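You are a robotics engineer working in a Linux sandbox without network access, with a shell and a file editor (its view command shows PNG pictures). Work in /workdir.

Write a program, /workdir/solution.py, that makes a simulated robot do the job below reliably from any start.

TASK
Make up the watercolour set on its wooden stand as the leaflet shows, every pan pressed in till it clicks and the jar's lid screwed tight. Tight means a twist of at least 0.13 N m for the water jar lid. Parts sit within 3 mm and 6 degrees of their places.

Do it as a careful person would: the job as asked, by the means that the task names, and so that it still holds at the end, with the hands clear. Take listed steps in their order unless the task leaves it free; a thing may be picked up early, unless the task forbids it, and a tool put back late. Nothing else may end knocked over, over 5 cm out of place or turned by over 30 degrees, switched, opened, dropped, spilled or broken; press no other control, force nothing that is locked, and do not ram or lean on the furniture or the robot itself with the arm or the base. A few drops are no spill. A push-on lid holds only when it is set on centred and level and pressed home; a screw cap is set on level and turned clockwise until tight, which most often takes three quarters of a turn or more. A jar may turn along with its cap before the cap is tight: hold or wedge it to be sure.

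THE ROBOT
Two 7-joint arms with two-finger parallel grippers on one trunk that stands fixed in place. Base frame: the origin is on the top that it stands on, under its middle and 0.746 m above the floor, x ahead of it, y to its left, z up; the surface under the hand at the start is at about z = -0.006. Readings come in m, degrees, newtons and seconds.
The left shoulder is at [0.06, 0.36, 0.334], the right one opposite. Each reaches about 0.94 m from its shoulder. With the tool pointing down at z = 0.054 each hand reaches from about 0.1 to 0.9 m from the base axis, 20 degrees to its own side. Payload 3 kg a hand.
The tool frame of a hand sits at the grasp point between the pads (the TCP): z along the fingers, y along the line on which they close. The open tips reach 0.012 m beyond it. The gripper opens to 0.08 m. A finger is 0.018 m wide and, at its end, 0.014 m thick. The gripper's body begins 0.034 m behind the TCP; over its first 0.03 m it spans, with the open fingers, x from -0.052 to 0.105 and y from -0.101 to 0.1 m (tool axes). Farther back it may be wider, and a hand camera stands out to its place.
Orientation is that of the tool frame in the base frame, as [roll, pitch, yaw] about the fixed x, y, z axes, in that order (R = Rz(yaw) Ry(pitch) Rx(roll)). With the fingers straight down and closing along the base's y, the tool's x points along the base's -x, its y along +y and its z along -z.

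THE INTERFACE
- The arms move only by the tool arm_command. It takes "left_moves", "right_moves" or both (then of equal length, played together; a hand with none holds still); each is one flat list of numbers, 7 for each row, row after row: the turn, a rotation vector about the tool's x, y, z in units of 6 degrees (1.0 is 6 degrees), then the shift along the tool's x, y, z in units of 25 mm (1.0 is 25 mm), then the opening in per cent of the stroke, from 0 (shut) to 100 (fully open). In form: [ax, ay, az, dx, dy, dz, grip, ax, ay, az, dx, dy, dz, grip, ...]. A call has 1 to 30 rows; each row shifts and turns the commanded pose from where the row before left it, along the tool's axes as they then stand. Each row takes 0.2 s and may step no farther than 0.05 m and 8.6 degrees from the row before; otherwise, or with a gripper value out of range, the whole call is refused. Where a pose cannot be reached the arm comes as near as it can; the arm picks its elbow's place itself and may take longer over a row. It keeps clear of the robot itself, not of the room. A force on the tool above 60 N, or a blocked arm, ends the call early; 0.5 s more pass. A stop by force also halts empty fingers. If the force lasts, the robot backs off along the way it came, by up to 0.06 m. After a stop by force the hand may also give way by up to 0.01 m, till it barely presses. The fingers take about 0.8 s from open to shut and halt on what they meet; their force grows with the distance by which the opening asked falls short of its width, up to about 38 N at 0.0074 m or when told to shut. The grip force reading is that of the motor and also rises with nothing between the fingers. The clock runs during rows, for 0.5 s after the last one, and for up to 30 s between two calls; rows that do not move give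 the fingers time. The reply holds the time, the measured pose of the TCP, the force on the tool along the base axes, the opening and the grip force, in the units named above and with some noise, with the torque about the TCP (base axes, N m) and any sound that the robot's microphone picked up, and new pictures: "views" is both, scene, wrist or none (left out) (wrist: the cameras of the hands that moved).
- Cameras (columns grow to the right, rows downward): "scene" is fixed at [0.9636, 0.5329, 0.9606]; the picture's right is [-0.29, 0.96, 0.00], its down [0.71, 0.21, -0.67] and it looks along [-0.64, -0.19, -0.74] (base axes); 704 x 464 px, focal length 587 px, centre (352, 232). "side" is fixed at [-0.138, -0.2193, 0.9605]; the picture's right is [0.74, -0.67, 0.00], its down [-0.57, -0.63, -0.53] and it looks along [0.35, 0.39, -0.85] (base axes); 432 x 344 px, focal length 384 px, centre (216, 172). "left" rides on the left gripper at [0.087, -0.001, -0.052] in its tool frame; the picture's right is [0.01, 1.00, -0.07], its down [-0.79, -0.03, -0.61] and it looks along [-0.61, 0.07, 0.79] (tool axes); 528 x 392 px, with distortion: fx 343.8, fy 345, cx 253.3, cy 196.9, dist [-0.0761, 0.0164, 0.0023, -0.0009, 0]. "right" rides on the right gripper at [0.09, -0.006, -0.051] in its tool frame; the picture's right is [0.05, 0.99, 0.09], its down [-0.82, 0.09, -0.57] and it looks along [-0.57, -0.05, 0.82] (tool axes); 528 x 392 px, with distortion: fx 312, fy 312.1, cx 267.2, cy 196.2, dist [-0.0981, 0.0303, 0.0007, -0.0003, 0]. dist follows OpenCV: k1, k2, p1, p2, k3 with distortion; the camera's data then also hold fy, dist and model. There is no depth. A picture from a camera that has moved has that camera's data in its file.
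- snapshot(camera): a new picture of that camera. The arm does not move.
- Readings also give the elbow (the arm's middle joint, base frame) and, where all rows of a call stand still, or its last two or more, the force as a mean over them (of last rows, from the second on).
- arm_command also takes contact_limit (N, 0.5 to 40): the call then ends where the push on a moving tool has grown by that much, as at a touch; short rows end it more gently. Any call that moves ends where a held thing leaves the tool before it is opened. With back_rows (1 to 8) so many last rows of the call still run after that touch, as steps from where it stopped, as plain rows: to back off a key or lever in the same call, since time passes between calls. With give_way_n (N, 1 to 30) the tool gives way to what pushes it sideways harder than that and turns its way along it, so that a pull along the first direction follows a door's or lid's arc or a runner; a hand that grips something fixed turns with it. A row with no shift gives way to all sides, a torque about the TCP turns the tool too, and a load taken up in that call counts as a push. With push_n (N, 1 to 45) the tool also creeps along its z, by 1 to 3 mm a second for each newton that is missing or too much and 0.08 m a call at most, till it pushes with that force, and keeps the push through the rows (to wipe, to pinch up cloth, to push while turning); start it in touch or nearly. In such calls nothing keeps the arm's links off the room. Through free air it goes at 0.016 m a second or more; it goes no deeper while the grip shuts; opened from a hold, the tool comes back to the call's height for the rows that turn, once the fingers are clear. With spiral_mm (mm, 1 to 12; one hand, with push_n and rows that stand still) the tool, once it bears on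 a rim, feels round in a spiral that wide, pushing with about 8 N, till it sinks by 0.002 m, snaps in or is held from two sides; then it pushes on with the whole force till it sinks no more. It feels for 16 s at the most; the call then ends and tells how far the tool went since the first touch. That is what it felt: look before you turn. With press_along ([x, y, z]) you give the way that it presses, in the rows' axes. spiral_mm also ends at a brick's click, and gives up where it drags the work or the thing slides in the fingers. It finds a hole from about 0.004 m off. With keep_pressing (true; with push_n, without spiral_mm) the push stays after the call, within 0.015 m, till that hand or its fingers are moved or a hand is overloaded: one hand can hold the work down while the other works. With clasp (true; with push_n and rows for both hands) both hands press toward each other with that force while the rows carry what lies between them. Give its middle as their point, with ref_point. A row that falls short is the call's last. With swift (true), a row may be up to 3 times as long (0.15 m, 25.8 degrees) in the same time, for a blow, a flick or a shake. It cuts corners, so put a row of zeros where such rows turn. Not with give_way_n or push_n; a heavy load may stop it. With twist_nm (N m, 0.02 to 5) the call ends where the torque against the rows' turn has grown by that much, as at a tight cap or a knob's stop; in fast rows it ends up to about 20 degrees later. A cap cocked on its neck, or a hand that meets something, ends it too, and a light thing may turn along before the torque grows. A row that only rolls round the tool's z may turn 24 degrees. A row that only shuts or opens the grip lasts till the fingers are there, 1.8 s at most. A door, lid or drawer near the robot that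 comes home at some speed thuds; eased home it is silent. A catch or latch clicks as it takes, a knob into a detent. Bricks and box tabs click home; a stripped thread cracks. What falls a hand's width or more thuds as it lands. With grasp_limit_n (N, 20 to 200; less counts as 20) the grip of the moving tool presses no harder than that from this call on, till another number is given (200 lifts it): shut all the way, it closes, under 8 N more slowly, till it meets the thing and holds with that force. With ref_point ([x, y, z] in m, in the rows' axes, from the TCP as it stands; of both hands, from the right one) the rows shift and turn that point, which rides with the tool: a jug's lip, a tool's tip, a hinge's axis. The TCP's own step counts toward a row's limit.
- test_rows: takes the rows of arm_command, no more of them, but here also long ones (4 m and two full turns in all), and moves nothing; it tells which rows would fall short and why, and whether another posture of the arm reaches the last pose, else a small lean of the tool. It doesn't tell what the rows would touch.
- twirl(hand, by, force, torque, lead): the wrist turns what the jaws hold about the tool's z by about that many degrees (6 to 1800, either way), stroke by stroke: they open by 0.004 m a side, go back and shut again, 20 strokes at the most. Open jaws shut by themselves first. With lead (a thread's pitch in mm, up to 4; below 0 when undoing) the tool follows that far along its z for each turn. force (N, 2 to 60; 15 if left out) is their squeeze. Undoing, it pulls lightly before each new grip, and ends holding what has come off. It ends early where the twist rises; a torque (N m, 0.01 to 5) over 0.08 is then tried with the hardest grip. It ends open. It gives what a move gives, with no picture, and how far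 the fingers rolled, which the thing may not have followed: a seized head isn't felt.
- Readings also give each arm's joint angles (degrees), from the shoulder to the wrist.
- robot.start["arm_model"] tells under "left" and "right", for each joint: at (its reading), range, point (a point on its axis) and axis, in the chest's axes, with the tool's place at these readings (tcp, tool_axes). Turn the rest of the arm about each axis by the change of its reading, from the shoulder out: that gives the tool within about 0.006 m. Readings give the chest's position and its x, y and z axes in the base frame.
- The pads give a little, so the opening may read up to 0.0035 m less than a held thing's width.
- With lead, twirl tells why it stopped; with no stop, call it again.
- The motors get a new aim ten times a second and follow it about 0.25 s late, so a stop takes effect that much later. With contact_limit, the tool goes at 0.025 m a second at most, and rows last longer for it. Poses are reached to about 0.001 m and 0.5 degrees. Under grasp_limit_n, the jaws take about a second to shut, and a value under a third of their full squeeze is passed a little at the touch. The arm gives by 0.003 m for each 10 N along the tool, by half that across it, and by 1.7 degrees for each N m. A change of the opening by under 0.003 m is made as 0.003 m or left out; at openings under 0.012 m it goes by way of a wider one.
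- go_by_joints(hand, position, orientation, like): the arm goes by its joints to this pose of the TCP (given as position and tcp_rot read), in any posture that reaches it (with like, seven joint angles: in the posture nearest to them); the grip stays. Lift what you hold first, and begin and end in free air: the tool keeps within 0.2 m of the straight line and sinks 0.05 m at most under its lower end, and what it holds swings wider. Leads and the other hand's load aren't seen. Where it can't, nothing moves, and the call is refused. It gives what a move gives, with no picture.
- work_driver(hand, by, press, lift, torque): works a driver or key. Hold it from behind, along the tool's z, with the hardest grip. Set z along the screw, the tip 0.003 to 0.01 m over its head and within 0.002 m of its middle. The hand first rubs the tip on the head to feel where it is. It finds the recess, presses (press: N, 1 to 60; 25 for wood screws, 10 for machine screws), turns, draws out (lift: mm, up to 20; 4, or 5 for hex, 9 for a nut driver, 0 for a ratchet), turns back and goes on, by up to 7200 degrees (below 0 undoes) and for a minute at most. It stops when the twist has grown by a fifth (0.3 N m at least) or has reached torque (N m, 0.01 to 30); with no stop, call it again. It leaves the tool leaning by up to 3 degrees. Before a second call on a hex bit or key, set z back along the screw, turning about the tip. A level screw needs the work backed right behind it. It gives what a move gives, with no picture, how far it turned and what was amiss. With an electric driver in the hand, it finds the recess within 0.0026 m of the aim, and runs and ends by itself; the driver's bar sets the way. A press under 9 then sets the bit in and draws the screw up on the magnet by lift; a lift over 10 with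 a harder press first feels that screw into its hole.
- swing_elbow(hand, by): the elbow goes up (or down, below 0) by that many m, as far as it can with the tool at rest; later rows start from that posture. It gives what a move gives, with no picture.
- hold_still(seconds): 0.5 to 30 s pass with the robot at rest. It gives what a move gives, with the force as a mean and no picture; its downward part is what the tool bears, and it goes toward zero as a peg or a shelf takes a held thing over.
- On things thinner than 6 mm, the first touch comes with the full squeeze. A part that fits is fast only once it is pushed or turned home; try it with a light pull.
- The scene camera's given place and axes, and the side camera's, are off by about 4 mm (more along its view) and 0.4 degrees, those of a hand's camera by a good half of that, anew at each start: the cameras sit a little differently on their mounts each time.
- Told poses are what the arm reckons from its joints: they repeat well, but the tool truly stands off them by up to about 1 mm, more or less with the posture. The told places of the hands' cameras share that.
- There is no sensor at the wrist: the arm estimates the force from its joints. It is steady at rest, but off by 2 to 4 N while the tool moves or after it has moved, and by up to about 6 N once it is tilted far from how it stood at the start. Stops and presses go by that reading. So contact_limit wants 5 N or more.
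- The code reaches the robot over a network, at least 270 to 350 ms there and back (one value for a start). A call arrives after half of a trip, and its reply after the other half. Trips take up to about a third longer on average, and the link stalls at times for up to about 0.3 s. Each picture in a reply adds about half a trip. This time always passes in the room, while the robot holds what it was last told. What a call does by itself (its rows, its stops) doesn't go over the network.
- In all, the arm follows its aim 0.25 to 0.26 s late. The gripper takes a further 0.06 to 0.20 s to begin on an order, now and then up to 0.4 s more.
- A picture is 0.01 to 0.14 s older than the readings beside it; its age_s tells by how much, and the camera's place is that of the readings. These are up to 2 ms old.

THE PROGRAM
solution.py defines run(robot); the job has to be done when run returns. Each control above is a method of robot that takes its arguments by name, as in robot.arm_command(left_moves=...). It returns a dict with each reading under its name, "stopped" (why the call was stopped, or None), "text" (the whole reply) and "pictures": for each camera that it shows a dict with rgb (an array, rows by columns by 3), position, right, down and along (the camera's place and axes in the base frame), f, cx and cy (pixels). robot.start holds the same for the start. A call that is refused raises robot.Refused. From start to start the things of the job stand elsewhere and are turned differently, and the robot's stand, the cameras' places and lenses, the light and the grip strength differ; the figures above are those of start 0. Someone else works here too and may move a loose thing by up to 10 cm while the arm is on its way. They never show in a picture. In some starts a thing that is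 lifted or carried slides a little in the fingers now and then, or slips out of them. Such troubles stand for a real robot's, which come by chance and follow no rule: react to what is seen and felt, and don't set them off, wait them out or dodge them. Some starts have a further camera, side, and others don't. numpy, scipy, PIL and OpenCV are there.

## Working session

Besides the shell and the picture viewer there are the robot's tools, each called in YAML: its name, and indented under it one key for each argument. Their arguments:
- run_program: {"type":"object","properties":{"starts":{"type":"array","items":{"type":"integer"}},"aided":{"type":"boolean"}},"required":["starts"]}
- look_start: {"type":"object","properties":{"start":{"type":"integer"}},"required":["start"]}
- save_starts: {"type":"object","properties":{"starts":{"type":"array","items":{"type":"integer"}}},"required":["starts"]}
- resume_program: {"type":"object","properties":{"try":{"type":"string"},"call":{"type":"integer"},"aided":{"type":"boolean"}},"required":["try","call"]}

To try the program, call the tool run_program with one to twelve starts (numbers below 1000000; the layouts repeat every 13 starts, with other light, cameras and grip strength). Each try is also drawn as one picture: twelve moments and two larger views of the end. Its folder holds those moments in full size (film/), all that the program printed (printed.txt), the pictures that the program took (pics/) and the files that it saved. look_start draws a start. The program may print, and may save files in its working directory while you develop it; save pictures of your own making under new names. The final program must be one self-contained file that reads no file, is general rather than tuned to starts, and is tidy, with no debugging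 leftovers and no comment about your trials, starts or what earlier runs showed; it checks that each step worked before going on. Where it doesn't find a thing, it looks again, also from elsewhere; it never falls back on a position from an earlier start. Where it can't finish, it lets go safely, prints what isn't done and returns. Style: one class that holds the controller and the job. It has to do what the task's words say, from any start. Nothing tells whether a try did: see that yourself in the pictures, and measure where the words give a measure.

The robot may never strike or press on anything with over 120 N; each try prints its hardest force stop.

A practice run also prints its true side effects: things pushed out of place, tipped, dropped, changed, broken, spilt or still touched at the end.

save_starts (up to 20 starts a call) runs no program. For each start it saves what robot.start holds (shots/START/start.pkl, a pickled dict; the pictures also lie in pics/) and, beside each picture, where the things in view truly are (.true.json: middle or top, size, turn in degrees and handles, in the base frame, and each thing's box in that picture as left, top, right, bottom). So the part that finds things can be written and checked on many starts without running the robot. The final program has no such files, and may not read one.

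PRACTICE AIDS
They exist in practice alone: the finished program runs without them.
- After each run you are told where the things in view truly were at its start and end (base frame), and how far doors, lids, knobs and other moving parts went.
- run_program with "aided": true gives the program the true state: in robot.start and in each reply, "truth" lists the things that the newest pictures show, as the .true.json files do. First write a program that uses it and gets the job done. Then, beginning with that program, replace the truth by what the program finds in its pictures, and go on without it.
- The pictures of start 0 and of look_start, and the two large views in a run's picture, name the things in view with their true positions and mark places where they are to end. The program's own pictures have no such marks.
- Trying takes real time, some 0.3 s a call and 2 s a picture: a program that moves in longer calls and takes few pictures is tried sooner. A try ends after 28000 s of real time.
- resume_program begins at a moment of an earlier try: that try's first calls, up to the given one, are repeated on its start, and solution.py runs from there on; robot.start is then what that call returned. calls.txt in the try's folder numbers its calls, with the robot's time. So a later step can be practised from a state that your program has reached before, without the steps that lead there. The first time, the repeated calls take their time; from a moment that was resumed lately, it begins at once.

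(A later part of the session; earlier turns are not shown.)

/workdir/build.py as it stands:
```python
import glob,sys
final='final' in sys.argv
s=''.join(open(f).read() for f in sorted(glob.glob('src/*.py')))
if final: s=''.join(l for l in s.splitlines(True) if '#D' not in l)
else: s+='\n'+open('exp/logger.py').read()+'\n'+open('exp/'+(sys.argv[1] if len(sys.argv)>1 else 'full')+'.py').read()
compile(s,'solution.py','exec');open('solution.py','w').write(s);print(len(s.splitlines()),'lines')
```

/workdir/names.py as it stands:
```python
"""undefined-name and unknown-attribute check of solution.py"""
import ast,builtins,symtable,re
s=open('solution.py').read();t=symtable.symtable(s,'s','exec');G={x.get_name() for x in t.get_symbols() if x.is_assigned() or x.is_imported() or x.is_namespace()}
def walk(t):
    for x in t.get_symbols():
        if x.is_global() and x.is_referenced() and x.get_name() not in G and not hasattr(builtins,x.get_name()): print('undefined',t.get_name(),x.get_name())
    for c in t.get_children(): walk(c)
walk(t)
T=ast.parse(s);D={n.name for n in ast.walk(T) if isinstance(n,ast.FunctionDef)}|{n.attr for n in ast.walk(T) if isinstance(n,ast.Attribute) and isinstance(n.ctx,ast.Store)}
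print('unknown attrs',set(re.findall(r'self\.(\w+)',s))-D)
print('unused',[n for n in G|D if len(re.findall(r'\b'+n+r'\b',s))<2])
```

```bash
cd /workdir && python ev.py runs/019_start146 runs/019_start148 | cut -c1-300
```

```text
== runs/019_start146

#63 167s grey pan r0 g-0.98 <made-drop [282. 106. 126.]> found[278, 121, 12] c2#80
#80 203s grey pan r0 g-1.12 i1.3 ok(0.0,0.4,1.6) click6.
#104 252s pink pan r-12 g-1.12 <made-drop [279. 86. 137.]> found[256, 142, 12] c6F#121
#121 291s pink pan r-32 VIA g-1.12 i0.1 <FAILED not found>
#175 558s orange pan r0 g-0.98 <made-drop [321. 138. 128.]> found[322, 146, 12] c1#192
#192 607s orange pan r0 g-1.12 i1.23 ok(0.2,0.1,2.0) click25
#217 660s ink eraser r24 g-3.4 <made-drop [331. -236. 121.]> found[330, -245, 23] c2#234
#234 695s ink eraser l0 OFF(38.3,16.4,5.1,0,0,-21) g-3. i0.59 ok(0.4,0.7,0.2)
#254 735s white dish r36 g-2.18 <made-drop [335. -365. 112.]> found[333, -360, 8] c1#273
#273 770s white dish l-12 g-1.88 i-0.4 ok(-0.2,0.7,-0.1)
#294 812s white dish r47 g-1.48 <made-drop [274. -410. 104.]> found[265, -408, 7] c1#313
#313 847s white dish r36 g-1.48 i-0.0 ok(-0.3,0.2,-0.4)
#331 879s t blue jar r47 g-0.16 <made-drop [402. -365. 121.]> found[357, -343, 20] c7F#354
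#354 932s t blue jar l-12 VIA g0.03 i20.0 OFF(-53.2,-49.0,3.7,-0,-0,-179)
#372 973s t blue jar l-32 VIA OFF(-53.9,-43.6,3.7,-0,-0,-177) <hand does not get there>
#379 987s t blue jar r36 VIA OFF(-44.5,-38.9,3.8,-0,-0,-167) <hand does not get there>
#388 1010s t blue jar l-32 VIA OFF(-44.0,-38.6,3.5,-0,-0,-166) <hand does not get there>
#397 1032s t blue jar r-24 VIA OFF(-44.1,-38.5,3.7,-0,-0,-166) <hand does not get there>
#407 1058s t blue jar r47 VIA OFF(-44.1,-38.5,3.7,-0,-0,-166) <hand does not get there>
#415 1078s t blue jar r24 VIA OFF(-44.2,-38.4,3.8,-0,-0,-166) <hand does not get there>
#422 1092s t blue jar l47 VIA OFF(-44.1,-38.7,3.7,-0,-0,-166) <hand does not get there>
#431 1117s t blue jar l-12 VIA OFF(-44.2,-38.6,3.5,-0,-0,-166) <hand does not get there>
#438 1136s t blue jar l12 VIA OFF(-43.7,-38.4,3.3,-0,-0,-166) g0.03 i6.92 OFF(-53.6,-38.1,3.8,-0,-0,-90)
#454 1169s t blue jar l-24 VIA OFF(-53.3,-37.7,3.5,0,0,-89) g-0.16 i-1.5 <ED light blue jar cannot be fitted>
#469 1203s low pencil r0 <yellow pencil is no longer there> found[410, -464, 17] c9#486
#486 1238s low pencil r12 g-1.43 <made-drop [422. -134. 133.]> found[424, -135, 33] c11#505
#505 1274s low pencil r12 OFF(39.5,-8.5,5.5,0,0,-2) g-1.73 i9.19 i8.79 i8.79 i8.79 i8.79 i8.29 i8.89 i8.49 ok(0.6,0.7,-0.0)
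#537 1322s wash brush r12 <blue wash brush is no longer there> found[363, -460, 17] c10#554
#554 1355s wash brush r0 g-1.73 <made-drop [394. -433. 126.]> found[387, -440, 17] c8#577
#577 1396s wash brush r12 g-1.43 i-1.0 OFF(-3.2,-0.3,-0.0,0,0,0)
#595 1429s wash brush r0 OFF(-3.9,-0.2,-0.0,0,0,0) g-1.73 i0.17 ok(-0.7,-0.4,0.0)
#613 1461s ound brush r12 g-1.73 <made-drop [476. -388. 126.]> found[468, -365, 2] c13#646
#646 1530s ound brush r-12 g-0.43 i-1.1 OFF(-3.0,-0.2,0.0,0,0,-0)
#664 1562s ound brush r12 OFF(-2.7,0.1,0.0,0,0,-0) g-1.73 i-0.2 ok(0.1,0.0,0.0)
#682 1592s black lid r12 g-1.25 <made-drop [372. -489. 130.]> found[392, -455, 9] c6 T8#699
#699 1625s black lid r0 g-1.25 i-2.0 <black lid is no longer there> found[420, -273, 16] c10#740 <no hand gets at black lid> found[350, -273, 31] c14#779
#779 1788s black lid l0 OFF(-1.1,-81.8,-11.0,-1,-6,-146) <ack lid is not squarely in fingers>
#789 1812s black lid l0 <black lid is no longer there> found[421, -272, 16] c12 T7#820 <no hand gets at black lid> <FAILED gave up> END 1894
== runs/019_start148

#62 168s red pan r12 g-1.21 <made-drop [271. 161. 124.]> found[292, 202, 9] c9F#83
#83 220s red pan l36 VIA refused refused refused refused refused refused refused refused refused refused <arm refuses way>
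#106 260s red pan l24 VIA <hand does not get there>
#113 275s red pan l-24 VIA g-1.59 refused refused refused refused refused <arm has no clear way> refused refused refused i-0.1
#142 321s red pan r-24 VIA refused refused refused refused refused refused refused refused refused refused <arm refuses way>
#165 344s red pan l-24 VIA <hand does not get there>
#174 362s red pan r36 VIA g0.03 i0.92 OFF(121.8,37.1,8.9,0,0,90)
#193 401s red pan r-32 VIA OFF(121.8,35.0,7.4,0,0,90) g-1.29 refused DROP <hand does not get there> <FAILED gave up>
#206 428s teal pan r12 g-1.21 <made-drop [273. 83. 140.]> found[265, 107, 6] c5#225
#225 472s teal pan r-12 g-1.21 i1.91 ok(-0.3,0.4,1.4) click6.
#249 525s brown pan r-12 g-1.38 <made-drop [243. 67. 134.]> found[241, 130, 9] c8F#274 <no hand gets at brown pan> found[241, 130, 9] c10F#281 <no hand gets at brown pan> found[293, 136, 5] c9F#288
#288 683s brown pan l47 VIA <hand does not get there>
#298 718s brown pan l36 VIA <hand does not get there>
#305 730s brown pan r36 VIA <hand does not get there>
#315 751s brown pan r-24 VIA <hand does not get there>
#323 767s brown pan l0 VIA <hand does not get there>
#333 790s brown pan r36 VIA <hand does not get there>
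#343 813s brown pan l0 VIA <hand does not get there>
#353 834s brown pan l36 VIA <hand does not get there>
#360 848s brown pan r47 VIA <hand does not get there> <FAILED brown pan cannot be fitted>
#370 870s ink eraser r36 g-4.26 <made-drop [314. -263. 105.]> found[304, -274, 17] c4#388
#388 903s ink eraser l-12 OFF(64.0,104.4,2.2,6,17,-60) <hand does not get there>
#397 926s ink eraser l24 OFF(62.1,107.6,4.9,4,19,-64) <hand does not get there>
#404 941s ink eraser r36 OFF(62.8,106.9,6.7,2,16,-64) <hand does not get there>
#413 961s ink eraser l36 OFF(62.6,107.4,5.3,1,16,-64) g-2.64 refused refused i1.26 ok(0.2,-0.0,-0.2)
#436 1007s white dish r47 g-1.63 <made-drop [270. -328. 105.]> found[272, -349, 1] c3#455
#455 1044s white dish r47 g-1.63 i-0.3 ok(-0.8,0.5,-0.9)
#473 1079s white dish r47 g-1.93 <made-drop [290. -391. 104.]> found[281, -399, 1] c3#490
#490 1111s white dish r36 g-2.33 i-0.2 ok(-0.4,-0.6,-0.7)
#508 1144s t blue jar r-24 <light blue jar is no longer there> found[292, -548, 14] c2#520
#520 1174s t blue jar r-24 g-0.72 <made-drop [341. -281. 130.]> found[336, -293, 32] c4#537
#537 1220s t blue jar l-12 OFF(12.3,32.2,5.4,-0,-0,-90) g-1.02 i0.12 ok(0.5,-0.3,0.1)
#557 1265s low pencil r0 g-1.7 <made-drop [424. -167. 130.]> found[423, -167, -4] c4#577 <no hand gets at yellow pencil> found[423, -168, -4] c8#584 <no hand gets at yellow pencil> found[423, -167, -4] c11#599
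#599 1354s wash brush r0 g-2. <made-drop [468. -296. 124.]> found[470, -301, -4] c13#642
#642 1446s wash brush r-12 g-0.4 i-1.5 OFF(-8.9,-0.1,0.0,0,0,0)
#661 1481s wash brush r0 OFF(-8.7,-0.1,0.0,0,0,0) g-1.7 i0.09 ok(-0.8,-0.4,0.0)
#679 1512s ound brush r12 g-1.7 <made-drop [341. -99. 123.]> found[346, -103, 13] c8#704
#704 1560s ound brush r12 OFF(8.2,63.1,-8.7,0,0,2) g-0.4 i-0.6 OFF(-6.8,-0.1,0.0,0,0,0)
#722 1592s ound brush r12 OFF(-7.1,-0.1,0.0,0,0,0) g-1.7 i0.09 ok(-0.2,0.2,-0.0)
#740 1622s black lid r-24 g-1.75 <made-drop [367. -316. 146.]> found[371, -312, -6] c7 T14#757
#757 1658s black lid l-24 <hand does not get there> <no hand gets at black lid> found[369, -312, -5] c9#771 <no hand gets at yellow pencil> found[423, -167, -4] c13#790 <no hand gets at yellow pencil> <FAILED not found>
#806 1782s black lid l0 g-1.75 i5.17 i5.17 i5.17 i4.97 i4.97 i5.27 i5.27 i4.87 OFF(1.9,-0.4,4.9,0,0,0)
#838 1851s black lid l-12 OFF(1.8,-0.3,4.7,0,0,0) g-2.05 i4.89 i4.59 i4.79 i5.09 i5.09 i4.99 i4.79 i4.89 OFF(0.0,-0.1,4.7,0,0,0)
#870 1908s black lid l-12 OFF(0.2,-0.1,4.7,0,0,0) g-2.05 i5. i5. i4.8 i4.9 i4.9 i4.8 i5. i4.9 OFF(0.3,0.7,4.6,0,0,0)
#902 1964s black lid l-12 OFF(0.2,0.7,4.6,0,0,0) g-2.05 i4.68 i4.58 i4.48 i4.48 i4.58 i4.58 i4.48 i4.68 OFF(0.5,-0.3,4.5,0,0,-0)
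#934 2020s black lid l-12 OFF(0.5,-0.2,4.5,0,0,-0) g-2.05 i4.87 i4.87 i4.57 i4.97 i4.97 i4.87 i4.77 i4.77 OFF(-0.8,0.2,4.7,0,0,0)
#966 2076s black lid l-12 OFF(-0.5,0.1,4.5,0,0,-0) g-2.45 i4.01 i4.11 i4.11 i4.01 i4.41 i4.31 i4.21 i4.21 OFF(0.1,0.0,4.6,0,0,0)
#998 2134s black lid l-12 OFF(-0.1,0.0,4.8,0,0,0) g-2.45 i4.69 i4.49 i4.59 i4.59 i4.69 i4.39 i4.39 i4.69 OFF(0.8,0.1,4.6,0,0,0)
#1030 2191s black lid l-12 OFF(0.8,0.1,4.5,0,0,0) g-2.45 i4.75 i4.75 i4.85 i4.85 i4.75 i4.85 i4.85 i4.85 OFF(0.2,0.3,4.5,0,0,0)
#1062 2246s black lid l-12 OFF(0.3,0.1,4.5,0,0,-0) g-2.45 i4.75 i4.65 i4.45 i4.65 i4.65 i4.55 i4.75 i4.75 OFF(-0.6,-0.1,4.8,0,0,0) <FAILED black lid cannot be fitted> END 2309
```

```bash
cd /workdir && python ev.py runs/019_start149 runs/019_start153 | cut -c1-300; ls runs/019_start144 runs/019_start144/film | head -40
```

```text
== runs/019_start149

#60 160s green pan l24 g-1.03 <made-drop [294. 211. 120.]> found[309, 263, 22] c6F#77
#77 207s green pan l36 VIA OFF(-57.9,63.6,7.8,0,0,-13) g-0.98 i-0.6 found[299, 135, 19] c4#99
#99 282s green pan r0 OFF(68.0,39.1,5.5,0,0,179) g-1.03 i1.71 ok(-0.3,-0.1,2.1) click18
#126 348s orange pan l36 g-1.03 <made-drop [308. 306. 113.]> found[309, 251, 18] c2#145
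#145 387s orange pan r-12 OFF(36.8,62.2,5.0,0,0,180) g-1.07 i0.59 ok(-0.1,0.1,1.3) click18
#172 450s teal pan l36 <teal pan is no longer there> found[281, 497, 8] c2#186
#186 478s teal pan l36 g-1.07 <made-drop [301. 310. 107.]> found[409, 285, 1] c4F#204 <no hand gets at teal pan> found[409, 284, 1] c7F#212 <no hand gets at teal pan> found[410, 284, 1] c10F#231 <no hand gets at teal pan> found[409, 284, 1] c13F#254 <no hand gets at teal pan> <FAILED gave up>
#255 778s ink eraser r0 g-3.95 <made-drop [286. 39. 118.]> found[280, 54, 21] c10F#281
#281 832s ink eraser l36 VIA OFF(94.7,40.3,6.5,0,0,31) g-3.75 i-0.8 found[299, 130, 20] c5#304
#304 888s ink eraser r0 OFF(21.4,67.4,5.6,-0,-0,-180) g-2.28 i5.24 i5.64 i0.54 ok(-0.3,-1.4,0.6)
#328 935s white dish r0 g-1.26 <made-drop [202. 47. 123.]> found[212, -28, 2] c2#345
#345 968s white dish r0 g-2.26 i-0.6 ok(-0.4,0.0,-0.5)
#363 1001s white dish l-12 g-2.66 <made-drop [222. -23. 126.]> found[203, -40, 2] c2#383
#383 1042s white dish l0 g-2.26 i-0.7 ok(0.4,0.5,-0.7)
#401 1074s t blue jar l0 g-0.57 <made-drop [237. -74. 131.]> found[348, -180, 16] c6F#422
#422 1115s t blue jar l-24 VIA g-0.17 i-0.3 found[300, 130, 35] c3#443
#443 1160s t blue jar l12 OFF(-48.4,-39.2,5.6,0,0,180) g-0.77 i0.17 ok(0.2,-0.1,0.5)
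#461 1199s low pencil r0 g-1.44 <made-drop [344. 272. 132.]> found[309, 255, 16] c9#482
#482 1240s low pencil r0 OFF(18.2,-40.4,-8.4,0,0,21) g-0.24 i-1.3 OFF(-7.2,1.4,-0.0,0,0,-0)
#500 1271s low pencil r0 OFF(-7.1,1.3,-0.0,0,0,-0) g-1.64 i-0.1 ok(0.6,0.3,-0.0)
#518 1300s wash brush r0 g-1.64 <made-drop [384. 82. 126.]> found[403, 102, -2] c6#536 <no hand gets at blue wash brush> found[403, 102, -2] c8#547 <no hand gets at blue wash brush> found[403, 102, -2] c11#562
#562 1392s ound brush r-12 g-1.64 <made-drop [389. 140. 132.]> found[389, 141, -2] c6#580 <no hand gets at red round brush> found[389, 141, -2] c10#593 <no hand gets at red round brush> <FAILED not found>
#616 1524s black lid l0 g-2.06 <made-drop [287. -131. 133.]> found[291, -98, -4] c6#636
#636 1565s black lid l0 g-2.06 i5.01 i5.51 i5.21 i5.21 i5.21 i5.11 i5.11 i5.31 OFF(0.6,-0.6,4.8,0,0,-0)
#668 1616s black lid l0 OFF(0.2,-0.7,5.4,0,0,-0) g-2.06 i5.63 i5.73 i5.23 i5.73 i5.63 i5.33 i5.43 i5.43 OFF(-0.3,-0.1,5.2,0,0,0)
#700 1668s black lid l0 OFF(-0.2,-0.1,5.1,0,0,0) g-2.06 i5.15 i5.05 i5.05 i5.15 i4.95 i5.15 i5.05 i5.25 OFF(0.9,-0.2,4.9,0,0,-0)
#732 1720s black lid l0 OFF(0.7,-0.2,5.2,0,0,-0) g-2.06 i5.24 i5.14 i5.24 i5.24 i5.34 i5.34 i5.14 i5.24 OFF(0.2,0.1,5.0,0,0,-0)
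#764 1773s black lid l0 OFF(0.4,0.1,4.7,0,0,-0) g-2.06 i4.53 i4.63 i4.53 i4.73 i4.53 i4.73 i4.63 i4.53 OFF(-0.4,-0.1,4.9,0,0,-0)
#796 1825s black lid l0 OFF(-0.5,-0.1,5.1,0,0,-0) g-2.06 i5.02 i5.12 i5.12 i4.92 i5.02 i5.02 i4.92 i5.12 OFF(0.3,0.4,4.9,0,0,-0)
#828 1877s black lid l0 OFF(0.3,0.4,4.9,0,0,-0) g-2.06 i4.92 i4.92 i4.82 i4.82 i5.02 i5.02 i4.92 i5.02 OFF(-0.5,0.3,4.9,0,0,-0)
#860 1930s black lid l0 OFF(-0.5,0.4,5.0,0,0,-0) g-2.06 i5.41 i5.41 i5.41 i5.31 i5.41 i5.41 i5.31 i5.51 OFF(0.2,-0.2,4.9,0,0,-0)
#892 1980s black lid l0 OFF(0.1,-0.1,4.8,0,0,-0) g-2.06 i4.92 i4.92 i5.02 i5.32 i4.92 i5.12 i5.02 i4.92 OFF(-0.3,-0.1,5.0,0,0,-0)
#924 2033s black lid l0 OFF(-0.2,-0.0,4.7,0,0,-0) g-2.06 i5.03 i4.93 i4.93 i4.93 i5.03 i5.23 i5.03 i5.13 OFF(0.9,-0.0,4.9,0,0,-0)
#956 2084s black lid l0 OFF(0.8,-0.0,5.0,0,0,-0) g-2.06 i5.05 i5.25 i5.25 i5.25 i5.05 i5.35 i5.05 i4.95 OFF(0.7,-0.2,4.9,0,0,-0) <no hand gets at blue wash brush> found[403, 102, -2] c15#1010 <no hand gets at blue wash brush> <FAILED not found> <FAILED black lid cannot be fitted> END 2255
== runs/019_start153

#64 173s green pan l36 g-1.26 <made-drop [386. 443. 108.]> found[415, 422, 7] c3#81
#81 209s green pan r-24 g-1.3 i1.29 ok(0.3,-0.2,1.4) click42
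#110 277s purple pan l24 g-1.26 <made-drop [432. 407. 118.]> found[417, 378, 11] c7F T9#129
#129 319s purple pan l36 VIA g-1.26 i5.38 OFF(95.0,96.3,5.1,5,0,0)
#146 360s purple pan l36 VIA OFF(95.0,96.4,5.7,0,0,0) g-1.3 i0.07 found[306, 68, 23] c6F#166
#166 407s purple pan r36 VIA OFF(94.2,102.4,8.2,0,0,-89) g-1.31 i0.11 found[301, 69, 20] c2#189
#189 476s purple pan r0 OFF(93.1,97.6,4.9,0,0,91) g-1.26 i0.85 ok(-0.4,0.4,1.5) click51
#217 541s black pan l36 g-1.3 <made-drop [315. 262. 107.]> found[323, 308, 7] c5F#236
#236 584s black pan r-12 VIA g-1.31 i0.15 OFF(65.4,95.8,4.8,0,0,92)
#254 637s black pan r36 VIA OFF(65.0,98.9,8.0,0,0,92) g-1.31 i0.06 found[299, 66, 19] c3#274
#274 686s black pan r0 OFF(67.4,97.2,5.3,0,0,90) g-1.3 i1.25 ok(0.5,0.2,2.5) click33
#300 748s ink eraser r24 g-2.7 <made-drop [206. -64. 114.]> found[160, -109, 5] c3#317
#317 776s ink eraser r24 g-2.7 i6.23 i6.33 i0.93 ok(0.1,-0.6,0.5)
#339 816s white dish r12 g-1.36 <made-drop [321. -144. 115.]> found[322, -148, 3] c4#356
#356 846s white dish r12 g-1.36 i-0.1 ok(-0.5,0.1,-0.8)
#374 879s white dish r-24 g-1.36 <made-drop [170. 61. 113.]> found[75, 35, 3] c7#391
#391 912s white dish l53 <hand does not get there> <no hand gets at white dish> found[76, 34, 3] c10#415
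#415 968s t blue jar l-32 t36.5 <hand does not get there>
#421 982s t blue jar r47 t36.5 g-2.3 refused <made-drop [165. -6. 149.]> found[35, -130, 16] c12F#464
#464 1114s t blue jar l-12 VIA g-0.83 i-0.5
#481 1150s white dish l53 <hand does not get there>
#488 1167s white dish r24 g-1.76 i-0.6 ok(0.3,-0.4,-0.7)
#509 1209s t blue jar r36 VIA g-0.32 i-0.1 found[299, 72, 35] c4#529
#529 1251s t blue jar r0 OFF(-58.1,-39.2,5.5,0,0,90) g-0.32 i0.25 ok(-0.2,0.0,0.4)
#547 1290s low pencil r0 g-1.77 <made-drop [458. -103. 129.]> found[463, -109, -1] c14#576 <no hand gets at yellow pencil> <FAILED not found>
#599 1416s wash brush r0 g-1.57 <made-drop [421. -24. 132.]> found[421, -29, -1] c3#616 <no hand gets at blue wash brush> found[421, -30, -1] c6#623 <no hand gets at blue wash brush> found[421, -29, -1] c8#630
#630 1474s ound brush r0 g-1.77 <made-drop [481. -148. 124.]> found[480, -150, 14] c5#647
#647 1504s ound brush l24 <hand does not get there>
#656 1524s ound brush r24 g-1.77 i0.5 ok(0.9,-0.3,-0.0)
#677 1571s black lid l12 g-1.63 <made-drop [306. -74. 143.]> found[238, -32, 8] c14 T18#709
#709 1640s black lid l12 <hand does not get there>
#716 1655s black lid l-12 g-1.63 i3.66 i3.56 i3.66 i3.36 i3.76 i3.36 i3.56 i3.56 OFF(-0.4,0.1,4.5,0,0,0)
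#748 1713s black lid l0 OFF(-0.7,-2.6,6.5,0,0,0) g-1.83 i6.33 i6.33 i6.33 i6.53 i6.43 i6.23 i6.23 i6.33 OFF(-0.6,0.9,6.1,0,0,0)
#780 1767s black lid l0 OFF(-0.8,2.7,5.2,0,0,0) g-1.83 i4.74 i4.84 i4.94 i4.84 i4.94 i5.04 i4.84 i5.04 OFF(0.3,1.2,4.5,0,0,0)
#812 1824s black lid l12 OFF(-0.3,1.2,5.4,0,0,0) g-1.83 i5.38 i5.38 i5.28 i5.18 i5.28 i5.18 i5.28 i5.28 OFF(0.4,0.2,5.3,0,0,-0)
#844 1878s black lid l12 OFF(0.5,0.1,5.2,0,0,-0) g-2.03 i5.43 i5.33 i5.53 i5.33 i5.63 i5.53 i5.33 i5.53 OFF(-0.1,1.2,5.4,0,0,0)
#876 1933s black lid l12 OFF(-2.3,1.3,7.0,0,0,0) g-2.03 i7.11 i7.11 i7.11 i7.21 i7.21 i7.11 i7.01 i7.21 OFF(3.2,1.0,5.2,0,0,0)
#908 1984s black lid l12 OFF(3.0,0.9,5.1,0,0,0) g-1.43 i5.09 i4.99 i4.99 i5.19 i5.39 i5.09 i4.99 i5.09 OFF(0.4,1.0,5.2,0,0,-0)
#940 2038s black lid l12 OFF(0.4,1.0,5.5,0,0,-0) g-1.43 i5.16 i5.16 i4.96 i5.26 i5.26 i4.96 i5.16 i5.16 OFF(-0.1,0.2,5.1,0,0,-0)
#972 2093s black lid l12 OFF(-0.3,0.2,5.5,0,0,0) g-1.43 i5.3 i5.2 i5.2 i5.1 i5.1 i5.3 i5.4 i5.1 OFF(-0.6,1.2,5.2,0,0,-0)
#1004 2148s black lid l12 OFF(-0.6,1.2,5.4,0,0,-0) g-1.43 i5.07 i5.17 i5.27 i5.07 i5.17 i5.37 i5.27 i5.27 OFF(0.5,0.4,5.3,0,0,0) <no hand gets at blue wash brush> found[422, -29, -1] c12#1051 <no hand gets at blue wash brush> <FAILED not found> <FAILED black lid cannot be fitted> END 2293
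runs/019_start144:
calls.txt
film
film.png
log.txt
pics
printed.txt
shots.pkl
solution.py
state.pkl

runs/019_start144/film:
00_0s.png
01_45s.png
02_83s.png
03_157s.png
04_239s.png
05_358s.png
06_527s.png
07_729s.png
08_946s.png
09_1165s.png
10_1363s.png
11_1575s.png
```

```bash
cd /workdir; grep -l "left the tool" runs/*/log.txt; grep -B3 -h "left the tool" runs/0{0,1[0-8]}*/log.txt | cut -c1-260 | head -80
```

```text
runs/010_start4/log.txt
runs/014_start4/log.txt
runs/018_start130/log.txt
runs/018_start134/log.txt
runs/019_start148/log.txt
  hold True 0.75 [-0.46  0.    0.    0.    0.   -0.02] 0.87 [ 1.    0.2  -2.05 -0.   -2.39  0.02]
  stand 1. 365 [-0.51  1.05  0.91  0.    0.   -0.14]
  #142 342s/270 arm_c l [308.8 110.5  52.2] [-180.  -14. -179.] F [-2. -0.  1.] w 15.1  
  #143 342s/270 arm_c l [308.7 110.7  51.6] [-180.  -14. -179.] F [-2.  0.  0.] w 0. {'views': 'wrist'} {'stopped': 'stopped in row 1 (left hand): the held thing left the tool; the commanded pose is now the measured one'}
--
  gripped -0.29 [-0.21 -0.38 -0.44  0.1  -0.    0.08]
  #124 280s/263 arm_c l [ 101.6 -161.1   31.5] [180.   0.  96.] F [-1. -0. -1.] w 44.8 {'views': 'wrist'} 
  #125 282s/266 arm_c l [ 101.5 -161.2  132.1] [180.   0.  96.] F [ 0. -1. -2.] w 44.8  
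  #126 284s/267 go_by l [ 256.7 -109.2  137.1] [180.  -0. 137.] F [-0. -2. -0.] w 6.7 q [ 58.  12.   9. 136.  -4.  32.  27.] dq 22  {'stopped': 'stopped (left hand): the held thing left the tool; the commanded pose is now the measured one', 'heard': 'thud', 's
--
  #453 930s/735 arm_c l [151.1  66.6  15.2] [-180.  -12.  158.] F [-1. -2. -2.] w 46.7  
  gripped -2.34 [ 0.3   0.71  0.32 -0.11  0.    0.04] white dish [ -0.48   0.    11.98 -76.78 150.69  -8.07]
  #454 931s/737 arm_c l [151.1  66.6  15.2] [-180.  -12.  158.] F [-1. -2. -2.] w 46.7 {'views': 'wrist'} 
  #455 933s/738 arm_c l [157.9  65.4  72.3] [180. -12. 158.] F [-1. -1. -2.] w 17.3  {'stopped': 'stopped in row 4 (left hand): the held thing left the tool; the commanded pose is now the measured one'}
--
  #416 824s/667 arm_c l [278.2  57.  133.2] [180.  -0.  91.] F [-0.  1. -0.] w 53.4 {'views': 'wrist'} 
  stand 0.77 155 [-0.06 -0.35 -0.56  0.    0.    0.1 ]
  #417 826s/669 arm_c l [277.7  56.   51.8] [-180.   -0.   92.] F [-0.  0.  0.] w 53.6  
  #418 827s/670 arm_c l [277.6  56.1  51.9] [-180.   -0.   92.] F [0. 0. 0.] w 0. {'views': 'wrist'} {'stopped': 'stopped in row 1 (left hand): the held thing left the tool; the commanded pose is now the measured one'}
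```

```bash
cd /workdir && cp -r src src_v4 && python build.py full && python names.py
```

```text
1704 lines
unknown attrs set()
unused ['resumed', '__getattr__', '_SHOTS']
```

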